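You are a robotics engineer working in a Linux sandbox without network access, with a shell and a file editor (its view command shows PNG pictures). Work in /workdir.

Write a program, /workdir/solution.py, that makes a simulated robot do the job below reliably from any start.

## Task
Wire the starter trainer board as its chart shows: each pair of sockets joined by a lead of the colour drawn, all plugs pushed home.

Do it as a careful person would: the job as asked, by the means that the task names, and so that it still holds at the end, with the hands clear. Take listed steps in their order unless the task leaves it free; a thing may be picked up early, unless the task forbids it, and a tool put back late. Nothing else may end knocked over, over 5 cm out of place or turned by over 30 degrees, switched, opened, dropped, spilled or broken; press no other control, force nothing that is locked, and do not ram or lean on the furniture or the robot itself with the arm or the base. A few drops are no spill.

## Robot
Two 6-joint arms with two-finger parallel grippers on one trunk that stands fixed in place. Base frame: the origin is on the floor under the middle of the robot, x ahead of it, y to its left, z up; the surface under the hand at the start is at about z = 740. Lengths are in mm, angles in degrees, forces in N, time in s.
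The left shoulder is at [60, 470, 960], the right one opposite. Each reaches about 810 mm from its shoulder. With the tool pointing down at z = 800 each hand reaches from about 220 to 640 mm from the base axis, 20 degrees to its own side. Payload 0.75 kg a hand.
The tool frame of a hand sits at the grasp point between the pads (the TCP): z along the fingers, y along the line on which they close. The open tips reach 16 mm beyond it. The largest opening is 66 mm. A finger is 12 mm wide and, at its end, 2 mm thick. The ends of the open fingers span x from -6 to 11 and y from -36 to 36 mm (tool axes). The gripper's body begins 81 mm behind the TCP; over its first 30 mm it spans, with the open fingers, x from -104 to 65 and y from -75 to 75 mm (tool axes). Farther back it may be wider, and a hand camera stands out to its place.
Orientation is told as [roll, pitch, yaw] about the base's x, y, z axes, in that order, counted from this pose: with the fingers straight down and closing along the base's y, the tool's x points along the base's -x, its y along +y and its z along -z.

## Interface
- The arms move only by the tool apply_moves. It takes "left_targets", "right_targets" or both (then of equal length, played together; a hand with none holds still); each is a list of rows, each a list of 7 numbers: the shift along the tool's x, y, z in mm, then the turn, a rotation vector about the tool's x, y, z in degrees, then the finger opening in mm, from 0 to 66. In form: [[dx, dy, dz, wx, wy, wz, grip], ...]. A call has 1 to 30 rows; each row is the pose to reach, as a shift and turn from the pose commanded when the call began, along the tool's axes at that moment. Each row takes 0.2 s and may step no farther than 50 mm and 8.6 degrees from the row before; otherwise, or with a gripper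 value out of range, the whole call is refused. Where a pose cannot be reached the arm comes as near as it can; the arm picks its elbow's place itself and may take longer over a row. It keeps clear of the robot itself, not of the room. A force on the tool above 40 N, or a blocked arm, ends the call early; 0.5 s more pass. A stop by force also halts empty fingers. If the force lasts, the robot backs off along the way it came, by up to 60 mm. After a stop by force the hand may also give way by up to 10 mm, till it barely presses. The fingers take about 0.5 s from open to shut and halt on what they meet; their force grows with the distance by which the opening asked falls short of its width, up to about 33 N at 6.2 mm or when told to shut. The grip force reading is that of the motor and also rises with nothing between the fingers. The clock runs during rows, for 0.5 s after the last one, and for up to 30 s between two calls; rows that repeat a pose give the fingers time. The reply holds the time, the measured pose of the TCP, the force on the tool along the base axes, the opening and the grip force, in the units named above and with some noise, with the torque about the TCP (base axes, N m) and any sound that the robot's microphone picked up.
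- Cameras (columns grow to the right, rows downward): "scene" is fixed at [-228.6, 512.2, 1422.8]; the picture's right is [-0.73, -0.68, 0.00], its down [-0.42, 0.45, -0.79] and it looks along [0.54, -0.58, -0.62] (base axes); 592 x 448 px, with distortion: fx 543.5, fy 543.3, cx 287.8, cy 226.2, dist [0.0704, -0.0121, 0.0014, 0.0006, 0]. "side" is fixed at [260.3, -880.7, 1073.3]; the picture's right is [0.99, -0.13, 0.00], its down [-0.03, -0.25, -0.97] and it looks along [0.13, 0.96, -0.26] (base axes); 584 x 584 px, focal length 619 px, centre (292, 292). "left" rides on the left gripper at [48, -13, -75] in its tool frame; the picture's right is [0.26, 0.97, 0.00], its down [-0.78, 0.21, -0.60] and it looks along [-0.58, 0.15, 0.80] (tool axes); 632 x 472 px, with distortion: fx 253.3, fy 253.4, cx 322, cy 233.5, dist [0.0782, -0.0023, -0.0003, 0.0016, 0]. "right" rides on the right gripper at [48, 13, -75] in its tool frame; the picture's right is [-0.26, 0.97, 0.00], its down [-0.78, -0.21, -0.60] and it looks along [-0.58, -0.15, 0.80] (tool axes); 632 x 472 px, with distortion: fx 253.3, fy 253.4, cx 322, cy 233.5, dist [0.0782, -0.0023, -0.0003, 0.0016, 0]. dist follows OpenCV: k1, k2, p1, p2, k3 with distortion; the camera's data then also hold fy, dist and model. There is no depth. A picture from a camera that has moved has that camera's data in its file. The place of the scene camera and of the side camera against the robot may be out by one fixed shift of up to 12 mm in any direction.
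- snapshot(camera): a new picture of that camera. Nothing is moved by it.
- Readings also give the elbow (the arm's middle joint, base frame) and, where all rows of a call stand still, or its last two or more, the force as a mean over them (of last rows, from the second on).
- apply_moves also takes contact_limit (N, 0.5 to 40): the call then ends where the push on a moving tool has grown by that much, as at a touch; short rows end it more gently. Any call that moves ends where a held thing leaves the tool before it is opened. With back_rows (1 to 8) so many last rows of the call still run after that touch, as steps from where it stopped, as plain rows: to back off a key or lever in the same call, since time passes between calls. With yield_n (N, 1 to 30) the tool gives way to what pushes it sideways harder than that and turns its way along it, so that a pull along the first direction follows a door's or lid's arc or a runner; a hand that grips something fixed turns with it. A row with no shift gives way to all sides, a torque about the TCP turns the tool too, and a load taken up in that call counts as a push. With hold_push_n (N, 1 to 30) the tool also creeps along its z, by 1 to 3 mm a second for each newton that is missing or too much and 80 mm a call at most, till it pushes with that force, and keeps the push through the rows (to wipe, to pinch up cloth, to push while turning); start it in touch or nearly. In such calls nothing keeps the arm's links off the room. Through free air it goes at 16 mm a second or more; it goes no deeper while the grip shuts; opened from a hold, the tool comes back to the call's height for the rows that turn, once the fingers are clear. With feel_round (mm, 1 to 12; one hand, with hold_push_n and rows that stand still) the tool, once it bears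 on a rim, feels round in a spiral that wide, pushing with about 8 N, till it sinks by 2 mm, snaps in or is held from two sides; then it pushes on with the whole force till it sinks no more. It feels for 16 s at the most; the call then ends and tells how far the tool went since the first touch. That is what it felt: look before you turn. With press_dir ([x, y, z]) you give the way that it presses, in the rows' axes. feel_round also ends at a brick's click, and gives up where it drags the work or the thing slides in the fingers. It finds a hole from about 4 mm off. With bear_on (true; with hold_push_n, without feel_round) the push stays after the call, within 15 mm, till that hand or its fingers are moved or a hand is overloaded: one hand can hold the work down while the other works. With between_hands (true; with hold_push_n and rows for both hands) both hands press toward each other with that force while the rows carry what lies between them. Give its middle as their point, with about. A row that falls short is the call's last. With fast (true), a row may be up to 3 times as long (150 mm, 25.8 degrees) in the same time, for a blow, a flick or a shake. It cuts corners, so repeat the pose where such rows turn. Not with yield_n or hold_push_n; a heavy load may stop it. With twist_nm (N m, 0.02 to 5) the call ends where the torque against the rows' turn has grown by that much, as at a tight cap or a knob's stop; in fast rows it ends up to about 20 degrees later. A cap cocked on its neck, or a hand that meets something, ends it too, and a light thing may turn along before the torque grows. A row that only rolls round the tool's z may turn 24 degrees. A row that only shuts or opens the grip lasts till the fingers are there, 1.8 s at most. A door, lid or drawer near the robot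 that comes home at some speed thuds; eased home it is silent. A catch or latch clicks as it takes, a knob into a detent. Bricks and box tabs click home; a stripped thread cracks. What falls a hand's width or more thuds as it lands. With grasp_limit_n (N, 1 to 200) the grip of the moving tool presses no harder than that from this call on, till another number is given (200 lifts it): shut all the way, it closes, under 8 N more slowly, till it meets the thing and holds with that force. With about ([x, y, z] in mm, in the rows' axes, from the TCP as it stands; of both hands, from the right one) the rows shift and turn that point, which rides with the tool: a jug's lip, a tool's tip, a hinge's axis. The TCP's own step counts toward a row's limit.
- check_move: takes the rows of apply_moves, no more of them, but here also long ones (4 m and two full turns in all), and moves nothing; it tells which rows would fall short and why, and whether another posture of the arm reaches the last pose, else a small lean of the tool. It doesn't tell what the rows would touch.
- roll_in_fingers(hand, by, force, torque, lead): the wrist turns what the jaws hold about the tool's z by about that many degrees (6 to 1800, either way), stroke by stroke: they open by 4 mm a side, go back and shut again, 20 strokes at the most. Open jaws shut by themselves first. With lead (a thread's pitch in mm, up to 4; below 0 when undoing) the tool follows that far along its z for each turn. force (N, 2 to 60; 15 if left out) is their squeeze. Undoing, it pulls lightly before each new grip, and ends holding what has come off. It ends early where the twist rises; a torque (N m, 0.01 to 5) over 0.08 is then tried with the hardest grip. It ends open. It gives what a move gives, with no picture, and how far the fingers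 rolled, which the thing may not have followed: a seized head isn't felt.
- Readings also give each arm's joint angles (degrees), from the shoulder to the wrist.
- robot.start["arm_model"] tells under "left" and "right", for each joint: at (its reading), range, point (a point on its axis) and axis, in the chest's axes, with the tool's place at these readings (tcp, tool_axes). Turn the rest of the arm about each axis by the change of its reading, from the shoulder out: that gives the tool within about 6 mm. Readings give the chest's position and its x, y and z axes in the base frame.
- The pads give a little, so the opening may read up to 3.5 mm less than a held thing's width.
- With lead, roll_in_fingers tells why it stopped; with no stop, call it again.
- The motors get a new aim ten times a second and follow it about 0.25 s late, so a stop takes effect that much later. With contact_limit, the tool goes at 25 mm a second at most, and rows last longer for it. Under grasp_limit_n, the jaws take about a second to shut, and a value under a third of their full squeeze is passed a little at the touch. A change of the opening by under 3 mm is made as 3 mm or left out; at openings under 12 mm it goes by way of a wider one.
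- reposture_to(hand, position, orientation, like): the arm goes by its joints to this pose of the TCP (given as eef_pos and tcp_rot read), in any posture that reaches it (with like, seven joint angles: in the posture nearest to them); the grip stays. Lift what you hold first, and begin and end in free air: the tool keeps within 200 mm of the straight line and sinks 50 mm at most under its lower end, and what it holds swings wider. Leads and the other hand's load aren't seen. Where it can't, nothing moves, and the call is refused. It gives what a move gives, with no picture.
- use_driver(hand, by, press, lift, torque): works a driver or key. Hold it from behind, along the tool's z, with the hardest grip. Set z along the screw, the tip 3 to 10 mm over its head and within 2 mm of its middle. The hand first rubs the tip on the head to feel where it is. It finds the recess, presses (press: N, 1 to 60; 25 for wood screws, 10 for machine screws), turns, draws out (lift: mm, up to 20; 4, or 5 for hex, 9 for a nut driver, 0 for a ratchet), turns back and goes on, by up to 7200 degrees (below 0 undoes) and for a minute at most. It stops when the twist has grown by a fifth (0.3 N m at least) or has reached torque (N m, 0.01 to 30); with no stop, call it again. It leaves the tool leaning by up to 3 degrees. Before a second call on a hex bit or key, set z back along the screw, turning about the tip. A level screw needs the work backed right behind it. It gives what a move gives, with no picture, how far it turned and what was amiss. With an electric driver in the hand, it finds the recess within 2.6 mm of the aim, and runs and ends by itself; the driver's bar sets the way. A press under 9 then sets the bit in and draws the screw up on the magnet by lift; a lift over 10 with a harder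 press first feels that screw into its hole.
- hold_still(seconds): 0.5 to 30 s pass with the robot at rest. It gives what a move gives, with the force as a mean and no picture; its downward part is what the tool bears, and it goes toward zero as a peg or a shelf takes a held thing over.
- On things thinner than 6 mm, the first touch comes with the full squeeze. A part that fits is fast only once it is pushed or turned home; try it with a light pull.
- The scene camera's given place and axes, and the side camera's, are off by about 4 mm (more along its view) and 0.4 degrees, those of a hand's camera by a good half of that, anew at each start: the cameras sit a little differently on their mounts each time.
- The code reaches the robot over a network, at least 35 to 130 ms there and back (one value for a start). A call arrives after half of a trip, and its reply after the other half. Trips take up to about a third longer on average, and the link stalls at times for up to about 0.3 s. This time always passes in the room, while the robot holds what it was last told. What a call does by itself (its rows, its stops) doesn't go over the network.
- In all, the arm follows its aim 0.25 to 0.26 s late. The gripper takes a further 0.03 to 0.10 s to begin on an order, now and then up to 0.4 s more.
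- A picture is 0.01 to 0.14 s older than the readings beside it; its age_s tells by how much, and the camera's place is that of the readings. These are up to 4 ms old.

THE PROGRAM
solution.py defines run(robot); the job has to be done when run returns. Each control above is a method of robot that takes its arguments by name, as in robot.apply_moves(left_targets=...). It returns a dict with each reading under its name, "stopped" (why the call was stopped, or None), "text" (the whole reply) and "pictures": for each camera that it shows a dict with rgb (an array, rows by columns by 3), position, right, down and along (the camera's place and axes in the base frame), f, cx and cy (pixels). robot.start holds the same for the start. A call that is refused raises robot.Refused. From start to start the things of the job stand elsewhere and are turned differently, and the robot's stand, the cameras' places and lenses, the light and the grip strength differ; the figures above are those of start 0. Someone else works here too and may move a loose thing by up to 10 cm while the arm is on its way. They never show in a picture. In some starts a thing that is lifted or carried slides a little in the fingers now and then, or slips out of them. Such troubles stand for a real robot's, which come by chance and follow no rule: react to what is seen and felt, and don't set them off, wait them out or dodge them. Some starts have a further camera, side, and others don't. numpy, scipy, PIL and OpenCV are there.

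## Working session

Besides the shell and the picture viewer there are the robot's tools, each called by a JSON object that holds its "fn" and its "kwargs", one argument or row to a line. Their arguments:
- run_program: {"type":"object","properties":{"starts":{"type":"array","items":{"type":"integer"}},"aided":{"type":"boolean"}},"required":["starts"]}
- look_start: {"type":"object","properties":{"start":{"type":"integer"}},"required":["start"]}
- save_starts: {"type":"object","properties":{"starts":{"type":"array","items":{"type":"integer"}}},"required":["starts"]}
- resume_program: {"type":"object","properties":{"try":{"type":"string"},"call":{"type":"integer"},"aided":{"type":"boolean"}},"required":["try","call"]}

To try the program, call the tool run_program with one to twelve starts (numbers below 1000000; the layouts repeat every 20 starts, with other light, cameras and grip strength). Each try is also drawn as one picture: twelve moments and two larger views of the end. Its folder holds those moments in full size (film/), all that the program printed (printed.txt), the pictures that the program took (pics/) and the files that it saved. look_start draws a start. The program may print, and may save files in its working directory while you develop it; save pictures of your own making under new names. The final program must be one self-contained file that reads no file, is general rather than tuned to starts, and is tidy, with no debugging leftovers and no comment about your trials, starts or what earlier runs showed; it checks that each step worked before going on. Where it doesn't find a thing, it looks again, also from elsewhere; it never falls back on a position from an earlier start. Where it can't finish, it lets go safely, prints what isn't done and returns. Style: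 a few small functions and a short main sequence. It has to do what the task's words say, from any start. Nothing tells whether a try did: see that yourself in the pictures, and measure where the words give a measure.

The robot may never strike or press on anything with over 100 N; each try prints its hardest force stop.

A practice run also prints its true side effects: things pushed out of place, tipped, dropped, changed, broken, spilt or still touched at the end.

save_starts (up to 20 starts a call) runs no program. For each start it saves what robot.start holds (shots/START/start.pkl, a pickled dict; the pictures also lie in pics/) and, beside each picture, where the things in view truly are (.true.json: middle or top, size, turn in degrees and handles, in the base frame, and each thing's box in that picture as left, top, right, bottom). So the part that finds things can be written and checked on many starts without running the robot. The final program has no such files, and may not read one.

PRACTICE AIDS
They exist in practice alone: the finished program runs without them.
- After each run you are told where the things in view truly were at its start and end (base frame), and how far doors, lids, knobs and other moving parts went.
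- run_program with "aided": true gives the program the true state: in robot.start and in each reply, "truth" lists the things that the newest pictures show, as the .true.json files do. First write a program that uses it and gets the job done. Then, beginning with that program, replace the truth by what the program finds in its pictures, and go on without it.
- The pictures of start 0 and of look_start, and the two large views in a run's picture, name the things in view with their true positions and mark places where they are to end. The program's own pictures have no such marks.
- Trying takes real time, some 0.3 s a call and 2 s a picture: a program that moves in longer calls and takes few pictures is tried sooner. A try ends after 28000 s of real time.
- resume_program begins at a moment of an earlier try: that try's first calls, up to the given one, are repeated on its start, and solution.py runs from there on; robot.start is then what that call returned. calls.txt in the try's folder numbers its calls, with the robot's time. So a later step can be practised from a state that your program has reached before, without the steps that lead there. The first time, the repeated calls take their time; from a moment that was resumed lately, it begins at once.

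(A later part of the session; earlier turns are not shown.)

```bash
cd /workdir && ls && wc -l src/*.py && cat src/e_steps.py
```

```text
__pycache__
build.sh
cal_t.py
catch.py
chart_t.py
clean.py
clean36.py
ease.py
final.py
glare_t.py
harness.py
helds.pkl
helds.py
hops.py
lib.py
lifts.py
mock.py
mock2.py
mont.py
old
pics
plan_t.py
pushes.sh
rack_t.py
rackhole_t.py
relocate.py
replay.py
rod.py
runs
shifts.py
shots
show.py
solution.py
src
start0
stats.py
t_fit.py
tipy.py
v
  147 src/a_geom.py
  223 src/b_arm.py
  219 src/c_vision.py
  134 src/d_job.py
   59 src/dev.py
  221 src/e_steps.py
   14 src/x1.py
   49 src/x2.py
   65 src/x3.py
   18 src/x4.py
   25 src/x5.py
   25 src/x6.py
   23 src/x7.py
    3 src/x8.py
 1225 total


# ---------------------------------------------------------------- the steps

def grasps(arm, plug, socket, way):
    """Azimuths of the hand at the rack and at the socket that bring the cord round to that way, the easiest first."""
    boots = np.array([unwound(azimuth_of(plug.boot), 90 * arm.sign), unwound(way, 120 * arm.sign)])
    offsets = np.array([-120, -90, -60, -45, 45, 60, 90, 120]) * arm.sign
    margin = np.array([-10, 0, -3])
    for offset in sorted(offsets, key=lambda o: np.abs(boots + o - 110 * arm.sign).max() + abs(abs(o) - 75) / 2):
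        here, there = (overhead(plug.top), boots[0] + offset, LEAN), (overhead(socket), boots[1] + offset, LEAN)
        pick = [(plug.top + margin, hand_axes(*here[1:])), (here[0], hand_axes(*here[1:]))]
        push = [(socket + UP * BODY + margin, hand_axes(there[1] + twist, LEAN)) for twist in (TWIST, -TWIST)]
        if arm.reaches(*route(arm.stance, here), *pick, *route(here, there), *push):
            trace('offset', offset * arm.sign)
            yield here[1], there[1]


def take(arm, plug, socket, way, attempt):
    """Grips the plug in its rack. Gives it as seen, and the hand's azimuths here and at the socket."""
    azimuth = (110 + 25 * attempt) * arm.sign
    arm.go(overhead(plug.top) - heading(azimuth) * 25, azimuth, -10, grip=24)
    view = arm.look()
    seen = locate(view, plug, plug.foot)
    seen.boot = find_boot(view, seen)
    choices = list(islice(grasps(arm, seen, socket, way), attempt + 1))
    if not choices:
        raise Trouble('no grasp is in reach')
    here, there = choices[attempt % len(choices)]
    R = hand_axes(here, LEAN)
    arm.go(overhead(seen.top), here, LEAN, (seen.top + seen.axis * 30, swing(UP, seen.axis) @ R))
    seen = locate(arm.look(), seen, plug.foot)
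    arm.settle((seen.top, swing(UP, seen.axis) @ R), 1)
    arm.set_grip(0)
    trace('closed', arm.width, arm.pose[0] - seen.top)
    if not arm.holds:
        raise Trouble('the fingers missed the plug')
    return seen, here, there


def in_fingers(arm, plug):
    """The plug just gripped, in the tool's frame."""
    held = plug.relative(*arm.pose)
    return replace(held, top=held.top * [1, 0, 1], axis=unit(held.axis * [1, 0, 1]))


def pull_out(arm, plug):
    """Draws the plug out and a little toward its cord, which frees a cord that is hooked round the rack."""
    p, R = arm.pose
    with suppress(Trouble):    # a pin that binds comes free as the hand rises straight up
        arm.move((p + plug.axis * (PIN + 2), R), (p + plug.axis * (PIN + 14) + plug.boot * 22, R), speed=7)
    trace('pulled', 0, arm.pose[0] - p, arm.reply[arm.side + '_force'])


def upright(held, R):
    """The tool axes nearest to R in which the held plug is upright."""
    return swing(R @ held.axis, UP) @ R


def sinks(arm, held, at, R, mouth):
    """Lowers the pin onto the mouth of a hole; whether it goes in under a light push and under a firmer one."""
    p, R_now = arm.pose
    arm.move((overhead(p, at[2] - 2), R_now), speed=4)
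    arm.move((overhead(p, at[2] - 3), R_now), push=8)
    trace('hop', 0, 'ring', 0, 'pushed', held.moved(*arm.pose).tip - mouth)
    if held.moved(*arm.pose).tip[2] > mouth[2] - 3.5:
        return False
    arm.move(*[(overhead(at, arm.pose[0][2] - 1.5), R)] * 2, push=12)
    trace('push', 't12', arm.pose[0] - at, arm.reply[arm.side + '_force'], arm.reply[arm.side + '_gripper_force'], arm.snapped)
    return held.moved(*arm.pose).tip[2] < mouth[2] - 6


def enter(arm, held, R, hole):
    """Sets the pin into the hole, looking before each try. Gives the tool's pose with the tip at the hole's mouth."""
    for nudge in [0, 0, *heading([180, 270, 90, 0, 225, 135, 315, 45]) * 1.5]:
        view = arm.look()
        if not arm.holds:
            raise Trouble('the plug slipped out')
        held = refit_held(arm, view, held)
        mouth = find_hole(view, hole)
        trace('ring', mouth - hole)
        R = upright(held, R)
        at = mouth + nudge - R @ held.tip
        arm.settle((at + UP * 4, R), .6, held.tip)
        arm.snapped = False
        if sinks(arm, held, at, R, mouth) or arm.snapped:
            return at, R
        arm.fly((at + UP * 12, R), speed=6)
    raise Trouble('the pin does not go in')


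def set_in(arm, held, azimuth, hole):
    """Carries the held plug to the hole and sets its pin in. A second try goes higher, to free a caught cord."""
    R = upright(held, hand_axes(azimuth, LEAN))
    hover = hole + UP * 15 - R @ held.tip
    for height in (CARRY_Z, CARRY_Z + 70):
        try:
            if arm.pose[0][2] < height - 20:
                arm.rise(height)
            arm.go(overhead(hole, height), azimuth, LEAN, (hover, R))
            if length(arm.pose[0] - hover) > 20:
                raise Trouble('the cord holds the hand back')
            return enter(arm, held, R, hole)
        except Trouble as trouble:
            trace('TROUBLE', 'set_in', trouble)
            if not arm.holds or height > CARRY_Z:
                raise


def push_in(arm, at, R, socket):
    """Pushes ever harder till the plug snaps in. Twisting keeps the pin from binding."""
    for push in (16, 18, 20, 23, 26):
        if arm.snapped:
            break
        p, turns = overhead(at, arm.pose[0][2] - 1.5), [turn(UP * twist) for twist in (0, TWIST, -TWIST, 0)]
        with suppress(Trouble):
            arm.move(*[(socket + W @ (p - socket), W @ R) for W in turns], push=push)
        trace('push', 't%d' % push, arm.pose[0] - at, arm.reply[arm.side + '_force'], arm.reply[arm.side + '_gripper_force'], arm.snapped)
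        if length((arm.pose[0] - at)[:2]) > 6 and not arm.snapped:
            raise Trouble('the pin slid off the socket')


def press_top(arm, plug, azimuth):
    """Presses with shut fingertips on a plug that stands in its socket: firmly, and harder till it has snapped in."""
    def shove(push):
        arm.move((overhead(at, arm.pose[0][2] - 1.5), R), push=push)
        trace('press', push, arm.pose[0] - at, arm.reply[arm.side + '_force'], arm.snapped)
    R = hand_axes(azimuth, 0)
    arm.go(overhead(plug.top), azimuth, 0, (plug.top + UP * 22 - R @ NIB, R), grip=0)
    at = locate(arm.look(), plug, plug.foot).top - R @ NIB
    arm.settle((at + UP * 9, R), .8, NIB)
    arm.move((at + UP * 2, R), speed=4)
    for push in (6, 6, 12, 16, 20, 24, 28, 31):
        shove(push)
        if arm.pose[0][2] < at[2] - 14:
            break
        if arm.snapped and push >= 16:
            return shove(np.clip(push, 20, 24))
    raise Trouble('the fingertips do not get the plug in')


def press_home(bench, plug, socket, snapped):
    """Has the nearer arm press the plug all the way home."""
    arm = bench.use(bench.arms[int(socket[1] > 0)])
    arm.snapped = snapped
    for azimuth in (130, 100, 70):
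        top = socket + UP * (BODY if arm.snapped else BODY + 2)
        try:
            return press_top(arm, replace(plug, top=top), azimuth * arm.sign)
        except Trouble as trouble:
            trace('TROUBLE', 'press', trouble)
            continue
        finally:
            arm.rise(CARRY_Z)
    raise Trouble('the plug cannot be pressed home')


def put_back(arm, held, azimuth, hole):
    """Sets the held plug all the way into its hole in the rack."""
    at, R = set_in(arm, held, azimuth, hole)
    arm.move((at - UP * PIN, R), speed=3, push=8)
    trace('put back', arm.pose[0] - at, arm.reply[arm.side + '_force'])


def connect(bench, arm, plug, end):
    """Brings the plug from its rack into the socket. If that fails it goes back, to be taken another way."""
    socket, way = bench.sockets[end], CORD_WAYS[end] + bench.board[2]
    for attempt in range(4):
        held = None
        try:
            seen, here, there = take(bench.use(arm), plug, socket, way, attempt)
            held = in_fingers(arm, seen)
            pull_out(arm, seen)
            at, R = set_in(arm, held, there, socket)
            push_in(arm, at, R, socket)
            break
        except Trouble as trouble:
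            trace('TROUBLE', 'connect', trouble)
            if held and arm.holds:
                put_back(arm, held, here, seen.foot)
            arm.let_go()
    else:
        raise Trouble('the plug cannot be brought to its socket')
    trace('SNAP' if arm.snapped else 'NO SNAP')
    arm.let_go(heading(way))
    press_home(bench, plug, socket, arm.snapped)


def unseen(bench, moves):
    """The sockets in which no plug of the right colour is seen to stand."""
    views = [bench.use(arm).look_from(*stance, grip=0) for arm in bench.arms[::-1] for stance in CHECKING]
    tops = bench.sockets + UP * BODY
    trace('check', [round(presence(views, plug.colour, tops[[end]])[0], 2) for _, plug, end in moves])
    return [end for _, plug, end in moves if presence(views, plug.colour, tops[[end]]) < .2]


def wire(bench):
    """Finds the kit, reads the chart, brings each plug home and looks the board over."""
    leads = find_kit(bench)
    moves = plan(read_chart(bench), leads)
    for arm, plug, end in moves:
        trace('====', NAMES[end], arm.side, plug.colour)
        try:
            connect(bench, arm, plug, end)
        except Trouble as trouble:
            print(f'Not done: the {plug.colour} plug for socket {NAMES[end]}; {trouble}.')
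            bench.busy.let_go()
    for end in unseen(bench, moves):
        print(f'Not done: no plug is seen in socket {NAMES[end]}.')


def run(robot):
    bench = Bench(robot)
    try:
        wire(bench)
        bench.busy.park()
    except (Trouble, robot.Refused) as trouble:
        print(f'Not done: {trouble}.')
        with suppress(Trouble, robot.Refused):
            bench.busy.let_go()
            bench.busy.park()
```

```bash
cd /workdir && cat src/d_job.py
```

```text
# ---------------------------------------------------------------- the bench

SURVEY = [([330, 40, 990], 180, -15), ([300, 60, 920], 180, 15), ([340, 90, 910], 235, 0),
          ([300, 100, 930], 135, -5), ([290, 170, 900], 100, 15), ([380, 20, 880], 120, 15),
          ([350, 210, 900], 60, 15), ([420, 220, 960], 100, -15), ([300, 220, 960], 100, -15)]
READING = [([390, 0, 950], 180, 68), ([380, 80, 950], 180, 74), ([400, -60, 950], 180, 62), ([340, 0, 960], 180, 72)]
CHECKING = [([330, 40, 980], 180, -15), ([320, 120, 940], 130, -15), ([390, 110, 940], 100, -15),
            ([370, 40, 930], 130, 0), ([290, 30, 940], 160, -10)]


class Bench:
    """The two arms and what they have seen of the board."""

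    def __init__(self, robot):
        self.arms = [Arm(robot, 'right'), Arm(robot, 'left')]
        self.busy = self.arms[1]
        self.board = None    # x, y and turn
        self.sights = []    # (arm, view, sockets, their pixels)

    def beside_board(self, points):
        """Points given from the board's middle and along its edges, in the base frame."""
        return points @ turn(UP * self.board[2]).T + [*self.board[:2], 0]

    @property
    def sockets(self):
        return self.beside_board(LAYOUT + UP * SOCKET_Z)

    def use(self, arm):
        """Parks the other arm."""
        if self.busy is not arm:
            self.busy.park()
        self.busy = arm
        return arm

    def calibrate(self):
        """Finds the board's pose and the arms' errors that best explain where the sockets were seen."""
        def misses(x):
            self.board, self.arms[0].errors, self.arms[1].errors = x[:3], x[3:18], x[18:]
            sockets = self.sockets
            seen = [(arm.camera(view).pixels(sockets[i]) - uv).ravel() for arm, view, i, uv in self.sights]
            return np.concatenate(seen + [arm.errors / arm.ERROR_SPREAD / 4 for arm in self.arms])
        start = np.concatenate([self.board] + [arm.errors for arm in self.arms])
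        fit = least_squares(misses, start, loss='soft_l1', f_scale=.5, max_nfev=12)
        misses(fit.x)
        trace('cal', self.board, self.arms[0].errors, self.arms[1].errors, np.percentile(np.abs(fit.fun), [50, 90]))

    def find_board(self, view):
        """The sockets in the view, found by their pattern."""
        rings = find_rings(view, np.array([330, 0, SOCKET_Z]), 230, 2)
        i, j = match_layout(rings, LAYOUT)
        trace('match', len(rings), len(i))
        if len(i) < 9:
            return {}
        if self.board is None:
            gain, middle = np.polyfit(LAYOUT[i, :2] @ [1, 1j], rings[j, :2] @ [1, 1j], 1)
            self.board = np.array([middle.real, middle.imag, np.angle(gain, deg=True)])
        return dict(zip(i, rings[j]))

    def sight(self, arm, view):
        """Calibrates with the sockets in one more view."""
        known = sum(sight[0] is arm for sight in self.sights)
        seen = self.find_board(view) if known < 2 else {}
        if known and not seen:
            near = [i for i, socket in enumerate(self.sockets) if view.sees(socket) and length(socket - view.pos) < 330]
            seen = {i: ring for i in near for ring in find_rings(view, self.sockets[i], 6)[:1]}
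        trace('sight', len(seen))
        if len(seen) >= 3:
            self.sights.append((arm, view, list(seen), view.pixels(list(seen.values()))))
            self.calibrate()

    def survey(self, arm, shift):
        """Looks at the board and at the rack on the arm's side from several stances."""
        views = []
        for p, azimuth, lean in SURVEY:
            views.append(self.use(arm).look_from(p + shift, azimuth, lean, grip=66))
            self.sight(arm, views[-1])
        return views


def find_leads(bench, arm, views):
    """The leads in the rack on the arm's side of the board as (arm, near plug, far plug), from near to far."""
    X, Y = np.meshgrid(np.arange(-150., 180, 2), np.arange(180., 270, 2) * arm.sign)
    tops = bench.beside_board(np.stack([X, Y, RACKED_TOP_Z + 0 * X], -1))
    views, leads = [arm.camera(view) for view in views], []
    for colour in COLOURS:
        score = presence(views, colour, tops.reshape(-1, 3)).reshape(X.shape)
        found = tops[(score == ndimage.maximum_filter(score, 15)) & (score > .3)]
        trace(colour, found[:, :2].tolist())
        plugs = [Plug(colour, top, UP, heading(90 * arm.sign)) for top in sorted(found, key=lambda top: top[0])]
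        leads += [(arm, near, far) for near, far in zip(plugs[::2], plugs[1::2]) if length(near.top - far.top) < 50]
    return leads


def read_chart(bench):
    """The chart's wiring as (colour, socket, socket)."""
    joined = np.zeros((len(COLOURS), len(NAMES), len(NAMES)))
    for arm in bench.arms[::-1]:
        for stance in READING:
            joined = np.maximum(joined, trace_chart(bench.use(arm).look_from(*stance, grip=0)))
            pairs = chart_pairs(joined)
            if 2 * len(pairs) == len(NAMES):
                return pairs
    raise Trouble('the chart cannot be read')


def find_kit(bench):
    """Finds the board and the leads, calibrating the arms on the way."""
    for shift in np.array([[0, 0, 0], [25, 25, 0], [-15, 10, 25]]):
        views = {arm: bench.survey(arm, shift) for arm in bench.arms}
        if all(sum(sight[0] is arm for sight in bench.sights) >= 4 for arm in bench.arms):
            leads = [lead for arm in bench.arms for lead in find_leads(bench, arm, views[arm])]
            if 2 * len(leads) >= len(NAMES):
                return leads
    raise Trouble('the board or a lead is not found')


def plan(pairs, leads):
    """The plugs to move, in order, as (arm, plug, socket). A lead's ends are so chosen that its loop is not twisted."""
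    moves = []
    for colour, *ends in pairs:
        side, fitting = LAYOUT[ends, 1].mean(), [lead for lead in leads if lead[1].colour == colour]
        if not fitting:
            raise Trouble(f'a {colour} lead is missing')
        lead = min(fitting, key=lambda lead: (lead[0].sign * side < 0, lead[1].top[0]))
        leads = [other for other in leads if other is not lead]
        arm, *plugs = lead
        ways = heading(CORD_WAYS[ends])
        first, second = LAYOUT[ends] + 60 * ways
        if np.cross(ways.sum(0), first - second)[2] * arm.sign < 0:
            plugs.reverse()
        moves += [(arm, plug, end) for plug, end in zip(plugs, ends)]
    return moves
```

```bash
cd /workdir && cat src/a_geom.py src/b_arm.py
```

```text
"""Wires the starter trainer board as its chart shows. Lengths are in mm, angles in degrees."""
import copy
from contextlib import suppress
from dataclasses import dataclass, replace
from functools import lru_cache
from itertools import combinations, islice

import cv2
import numpy as np
from scipy import ndimage
from scipy.optimize import least_squares
from scipy.spatial import cKDTree
from scipy.spatial.transform import Rotation

UP = np.array([0., 0., 1.])

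# The board's sockets in the order in which they are best filled: x and y from its middle, and the
# azimuth in which a cord leaves them clear of their neighbours and of the board's tall parts.
SOCKETS = {'1': (-52, -15, -120), '96': (52, -66, -135), '4': (-52, -125, -105), 'A1': (52, -116, -160),
           '0B': (52, 64, -25), 'A2': (52, -144, -20), '3': (-52, -95, -125), '2': (-52, 15, -60),
           '97': (52, 18, 185), '+A': (52, 148, 130), '95': (52, -38, 200), '+B': (52, 120, 225),
           'X2': (-52, 125, 70), '0A': (52, 92, 120), 'X1': (-52, 95, 30), '98': (52, -10, 60)}
NAMES = list(SOCKETS)
LAYOUT, CORD_WAYS = np.array(list(SOCKETS.values())) * [1., 1, 0], np.array(list(SOCKETS.values()))[:, 2]
SOCKET_Z, RACKED_TOP_Z, CARRY_Z = 778., 792., 885.
RADIUS, HOLE, BOOT_AT, BODY, PIN = 6., 2.2, 21., 30., 16.    # of a plug; the boot is counted from its top
LEAN, TWIST = 15, 12    # of the hand that holds a plug
NIB = UP * 16    # the fingertips in the tool's frame
COLOURS = {'red': (160, 39, 34), 'yellow': (185, 152, 22), 'green': (42, 92, 54), 'blue': (50, 76, 145)}
HUE_CARE = {'red': 1.5, 'yellow': 2, 'green': .8, 'blue': .8}    # red and yellow are near to wood


class Trouble(Exception):
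    """A step did not work."""


# ---------------------------------------------------------------- geometry

def turn(degrees):
    return cv2.Rodrigues(np.radians(np.asarray(degrees, float)))[0]


def turn_of(R):
    return Rotation.from_matrix(R).as_rotvec(degrees=True)


def length(v):
    return np.linalg.norm(v, axis=-1)


def unit(v):
    return v / np.maximum(length(v), 1e-9)[..., None]


def heading(azimuth):
    a = np.radians(azimuth)
    return np.stack([np.cos(a), np.sin(a), 0 * a], -1)


def azimuth_of(v):
    return np.degrees(np.arctan2(v[1], v[0]))


def unwound(azimuth, near):
    """The azimuth, give or take full turns, that lies nearest to near."""
    return (azimuth - near + 180) % 360 - 180 + near


def angle_between(a, b):
    return np.degrees(np.arccos(np.clip(np.sum(unit(a) * unit(b), -1), -1, 1)))


def swing(a, b):
    """The least rotation that takes direction a to direction b."""
    return turn(unit(np.cross(a, b)) * angle_between(a, b))


def nearest_rotation(columns):
    U, _, V = np.linalg.svd(np.array(columns, float).T)
    return U @ V


def between(start, end, most_shift, most_turn):
    """Poses in even steps after start, up to end."""
    (p0, R0), (p1, R1) = start, end
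    w = turn_of(R1 @ R0.T)
    n = int(max(length(p1 - p0) / most_shift, length(w) / most_turn)) + 1
    return [(p0 + (p1 - p0) * k / n, turn(w * k / n) @ R0) for k in range(1, n + 1)]


def hand_axes(azimuth, lean):
    """Tool axes with the camera toward the azimuth and the hand leaning over to that side."""
    return turn([0, 0, azimuth - 180]) @ turn([0, 180 - lean, 0])


def route(start, end):
    """Poses between two stances (place, azimuth, lean), with the wrist turning through the azimuths between."""
    steps = np.linspace(0, 1, int(abs(end[1] - start[1]) / 60) + 2)[1:]
    stances = [[a + (b - a) * t for a, b in zip(start, end)] for t in steps]
    return [(p, hand_axes(azimuth, lean)) for p, azimuth, lean in stances]


def overhead(p, z=CARRY_Z):
    return np.r_[p[:2], z]


class View:
    """A picture with its camera."""

    def __init__(self, picture):
        self.rgb, self.white = picture['rgb'], np.ones(3)
        self.pos = np.array(picture['position'], float)
        self.R = nearest_rotation([picture['right'], picture['down'], picture['along']])
        f = picture['f']
        self.K = np.array([[f, 0, picture['cx']], [0, picture.get('fy', f), picture['cy']], [0, 0, 1.]])
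        self.dist = np.array(picture.get('dist', np.zeros(5)), float)

    def placed(self, pos, R):
        view = copy.copy(self)
        view.pos, view.R = pos, R
        return view

    def pixels(self, points):
        q = (np.asarray(points, float) - self.pos) @ self.R
        depth = np.maximum(q[..., 2], 1.)
        x, y = np.clip(q[..., 0] / depth, -3, 3), np.clip(q[..., 1] / depth, -3, 3)
        r = x * x + y * y
        k1, k2, p1, p2, k3 = self.dist
        gain = 1 + r * (k1 + r * (k2 + r * k3))
        x, y = x * gain + 2 * p1 * x * y + p2 * (r + 2 * x * x), y * gain + p1 * (r + 2 * y * y) + 2 * p2 * x * y
        return np.stack([self.K[0, 0] * x + self.K[0, 2], self.K[1, 1] * y + self.K[1, 2]], -1)

    def sees(self, points, margin=8):
        uv, size = self.pixels(points), np.array(self.rgb.shape[1::-1])
        return np.all((uv > margin) & (uv < size - margin), -1) & ((points - self.pos) @ self.R[:, 2] > 20)

    def sample(self, image, points):
        uv = self.pixels(points)
        return ndimage.map_coordinates(image, [uv[..., 1], uv[..., 0]], order=1)

    def plan(self, centre, half, scale):
        """The picture laid out on the level square about centre, with scale pixels to the mm."""
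        steps = np.arange(-round(half * scale), round(half * scale) + 1) / scale
        X, Y = np.meshgrid(steps, steps, indexing='ij')
        uv = self.pixels(centre + np.stack([X, Y, 0 * X], -1)).astype(np.float32)
        return cv2.remap(self.rgb, uv[..., 0], uv[..., 1], cv2.INTER_LINEAR)


# ---------------------------------------------------------------- the arms

class Arm:
    """One arm, driven in true coordinates: it allows for its joints' offsets, sag and friction."""

    JOINTS = [0, 1, 3, 4, 5, 6]
    STIFFNESS = np.array([1.2, 4, 4, 1, 1.5, 1])    # N m a degree
    DROOP = np.array([0, -.22, .12, 0, -.1, 0])    # degrees for each 100 mm of reach
    NUDGED = np.array([.5, 0, 0, 1, 1, 0])
    ERROR_SPREAD = np.r_[1, 1, 1, 3, 3, 4, 2, 2, 2, .25, .25, .25, 6, 6, 4]

    def __init__(self, robot, side):
        self.robot, self.side = robot, side
        self.sign = s = 1 if side == 'left' else -1
        model, chest = robot.start['arm_model'][side], np.array(robot.start['chest position'])
        self.q0 = np.array(model['at'])[self.JOINTS]
        self.points = np.array(model['point'])[self.JOINTS] + chest
        self.axes = unit(np.array(model['axis'])[self.JOINTS])
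        self.tcp0, self.R0 = np.array(model['tcp']) + chest, nearest_rotation(model['tool_axes'])
        self.mount_p = np.array([47.7, -12.63 * s, -74.75])
        self.mount_R = nearest_rotation([[.256 * s, .9667, 0], [-.776, .2055 * s, -.5963], [-.5765, .1527 * s, .8027]])
        self.errors = np.zeros(15)    # joint offsets, shift and turn of the camera's mount, shift of the shoulder
        self.lag = np.array([[-.16, -2.15, -.75, -.35, -.45, -.3], [.16, -.1, .1, .35, .35, .3]])
        self.grip, self.white, self.snapped = 66., None, False
        self.bias = self.tool_under(View(robot.start['pictures'][side]))[0] - robot.start[side + '_eef_pos']
        self.note(robot.start)
        self.resync()

    def chain(self, q):
        """Place, axes and Jacobian of the tool at these joint angles."""
        R, t, axes, points = np.eye(3), np.zeros(3), [], []
        for axis, point, angle in zip(self.axes, self.points, q - self.q0):
            axes.append(R @ axis)
            points.append(R @ point + t)
            R = R @ turn(axis * angle)
            t = points[-1] - R @ point
        p, axes = R @ self.tcp0 + t, np.array(axes)
        return p, R @ self.R0, np.vstack([np.radians(np.cross(axes, p - np.array(points))).T, axes.T])

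    def true_chain(self, q):
        p, R, J = self.chain(q + self.errors[:6])
        return p + self.errors[12:], R, J

    @staticmethod
    def joints_for(pose, q, chain):
        for _ in range(30):
            p, R, J = chain(q)
            miss = np.r_[pose[0] - p, turn_of(pose[1] @ R.T)]
            if np.abs(miss).max() < .003:
                break
            step = np.linalg.solve(J.T @ J + .002 * np.eye(6), J.T @ miss)
            q = q + step * min(1, 15 / np.abs(step).max())
        return q

    @property
    def pose(self):
        return self.true_chain(self.q)[:2]

    @property
    def holds(self):
        return self.grip == 0 and self.width > 8

    def read_pose(self, reply):
        R = Rotation.from_euler('xyz', reply[self.side + '_tcp_rot'], degrees=True).as_matrix()
        return reply[self.side + '_eef_pos'] + self.bias, R @ hand_axes(180, 0)

    def note(self, reply):
        self.reply, self.width = reply, reply[self.side + '_width']
        self.snapped = 'snap' in reply['text'] or (self.snapped and 'pop' not in reply['text'])
        rough = np.array(reply[self.side + '_joint angles'])[self.JOINTS]
        self.q = self.joints_for(self.read_pose(reply), rough, self.chain)

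    def tool_under(self, view):
        """The tool's pose as read, from the place of its camera."""
        R = view.R @ self.mount_R.T
        return view.pos - R @ self.mount_p, R

    def camera(self, view):
        """The view with its camera where it truly was."""
        p, R, _ = self.true_chain(view.q)
        return view.placed(p + R @ (self.mount_p + self.errors[6:9]), R @ turn(self.errors[9:12]) @ self.mount_R)

    def look(self):
        view = View(self.robot.snapshot(camera=self.side)['pictures'][self.side])
        self.white = view.white = white_of(view) if self.white is None else self.white
        view.q = self.q = self.joints_for(self.tool_under(view), self.q, self.chain)
        return self.camera(view)

    def rows(self, poses, grip):
        p0, R0 = self.aim
        rows = [[*(R0.T @ (p - p0)), *turn_of(R0.T @ R), grip] for p, R in poses]
        return {self.side + '_targets': np.array(rows, float).tolist()}

    def play(self, aims, **options):
        """Sends aims for the joints to the motors."""
        poses = [self.aim]
        for q in aims:
            poses += between(poses[-1], self.chain(q)[:2], 48, 8.4)
        for k in range(1, len(poses), 30):
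            self.note(self.robot.apply_moves(**self.rows(poses[k:k + 30], self.grip), **options))
            self.aim, self.q_aim = poses[k:k + 30][-1], aims[-1]
            if self.reply['stopped'] or 'out of reach' in self.reply['text']:
                reason = self.reply['stopped'] or 'a pose is out of reach'
                self.resync()
                raise Trouble(reason)

    def path(self, q, poses, speed):
        """Joint angles in small steps from q through the poses."""
        here, path = self.true_chain(q)[:2], [q]
        for pose in poses:
            for step in between(here, pose, speed, 6.5):
                path.append(self.joints_for(step, path[-1], self.true_chain))
                if length(self.true_chain(path[-1])[0] - step[0]) > 1:
                    raise Trouble('a pose is out of reach')
            here = pose
        return path[1:]

    def reaches(self, *poses):
        """Whether the arm can go through the poses, with its elbow well bent and its wrist short of its ends."""
        joints = [self.q]
        try:
            for pose in poses:
                joints.append(self.path(joints[-1], [pose], 60)[-1])
        except Trouble:
            return False
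        rows = self.rows([self.chain(q)[:2] for q in joints[1:]], self.grip)
        easy = all(q[2] > 35 and abs(q[5]) < 162 for q in joints[1:])
        return easy and 'fall short' not in self.robot.check_move(**rows)['text']

    def give(self, q, push=0):
        """How far the joints give under the arm's weight and a push downward."""
        levers = -np.degrees(self.true_chain(q)[2][2])
        return self.DROOP * (levers[1] - 450) / 100 + levers / 1000 * push / self.STIFFNESS

    def move(self, *poses, grip=None, speed=22, push=0):
        """Goes through the poses, speed mm a row, each joint led by its friction; push is a force downward."""
        self.grip = self.grip if grip is None else grip
        start, here, way, aims = self.q, self.q, np.zeros(6), []
        for q in self.path(self.q, poses, speed):
            moves = np.abs(q - here) > .04
            way, here = np.where(moves, np.sign(q - here), way), np.where(moves, q, here)
            aims.append(q + self.give(q, push) + self.lag.mean(0) + way * (self.lag[1] - self.lag[0]) / 2)
        self.play(aims + aims[-1:])
        self.way = way * (way * (self.q - start) > .25)

    def learn_friction(self):
        """Notes by how much the joints stayed behind their aims, for either way of moving."""
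        lag = self.q_aim - self.q - self.give(self.q)
        for j in np.nonzero(self.way)[0]:
            k = int(self.way[j] > 0)
            self.lag[k, j] += .3 * np.clip(lag[j] - self.lag[k, j], -.5, .5)

    def fly(self, *poses, **options):
        """A move that ends in free air."""
        self.move(*poses, **options)
        self.learn_friction()

    def settle(self, pose, within, point=np.zeros(3)):
        """Comes to the pose, then nudges the lighter joints until that point of the tool is over its place."""
        self.fly(pose, speed=8)
        goal, aim = pose[0] + pose[1] @ point, self.q_aim
        for k in range(8):
            p, R, J = self.true_chain(self.q)
            miss = goal - p - R @ point
            if length(miss[:2]) < within:
                break
            levers = (J[:3] + np.radians(np.cross(J[3:].T, R @ point)).T)[:2] * self.NUDGED
            step = self.NUDGED * (np.linalg.pinv(levers) @ miss[:2])
            edge = self.q + self.give(self.q) + np.where(step > 0, self.lag[1], self.lag[0]) * .8
            ahead = np.where(step > 0, np.maximum(aim, edge), np.minimum(aim, edge))
            aim = np.where(np.abs(step) > .03, ahead + .8 * step, aim)
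            self.play([aim] * 2)
        trace('settle', k, -miss)

    def resync(self):
        """At the start and after a stop the commanded pose is not known well; this sets it anew."""
        self.aim, self.q_aim = self.read_pose(self.reply), self.q
        p, angles, joints = (self.reply[self.side + name] for name in ('_eef_pos', '_tcp_rot', '_joint angles'))
        with suppress(self.robot.Refused):
            self.note(self.robot.reposture_to(hand=self.side, position=p, orientation=angles, like=joints))

    def set_grip(self, grip):
        self.grip = grip
        self.play([self.q_aim] * 2)

    def rise(self, z, speed=10):
        p, R = self.pose
        self.move((np.r_[p[:2], max(z, p[2])], R), speed=speed)

    @property
    def stance(self):
        """The hand's place, azimuth (as far round as its wrist is wound) and lean."""
        p, R = self.pose
        azimuth = unwound(azimuth_of(np.cross(UP, R[:, 1])), (180 + self.q[5] - self.q[0]) * self.sign)
        return p, azimuth, -np.degrees(np.arcsin(R[2, 0]))

    def go(self, p, azimuth, lean, *then, **options):
        self.fly(*route(self.stance, (p, azimuth, lean)), *then, **options)

    def look_from(self, p, azimuth, lean, **options):
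        """A picture from a stance (mirrored for the right arm), or from as near to it as the arm comes."""
        with suppress(Trouble):
            self.go(np.array(p) * [1., self.sign, 1], azimuth * self.sign, lean, **options)
        return self.look()

    def let_go(self, boot=UP):
        """Eases off, opens and rises clear, a little away from the plug's boot. If a finger sticks, it opens wider."""
        for grip in (20, 26, 30):
            p, R = self.pose
            self.move((p, R))
            self.set_grip(max(self.grip, grip))
            across = np.cross(UP, R[:, 1])
            p = p - 5 * across * (across @ boot)
            self.move((p + UP * 2, R), (p + UP * 30, R), speed=10)
            trace('rose', self.pose[0][2] - p[2], self.reply[self.side + '_force'], self.pose[0] - p)
            if self.pose[0][2] > p[2] + 13:
                break
        self.rise(CARRY_Z, 22)

    def park(self):
        self.rise(CARRY_Z, 22)
        self.go(np.array([300., 330 * self.sign, 1000]), 150 * self.sign, 0)
```

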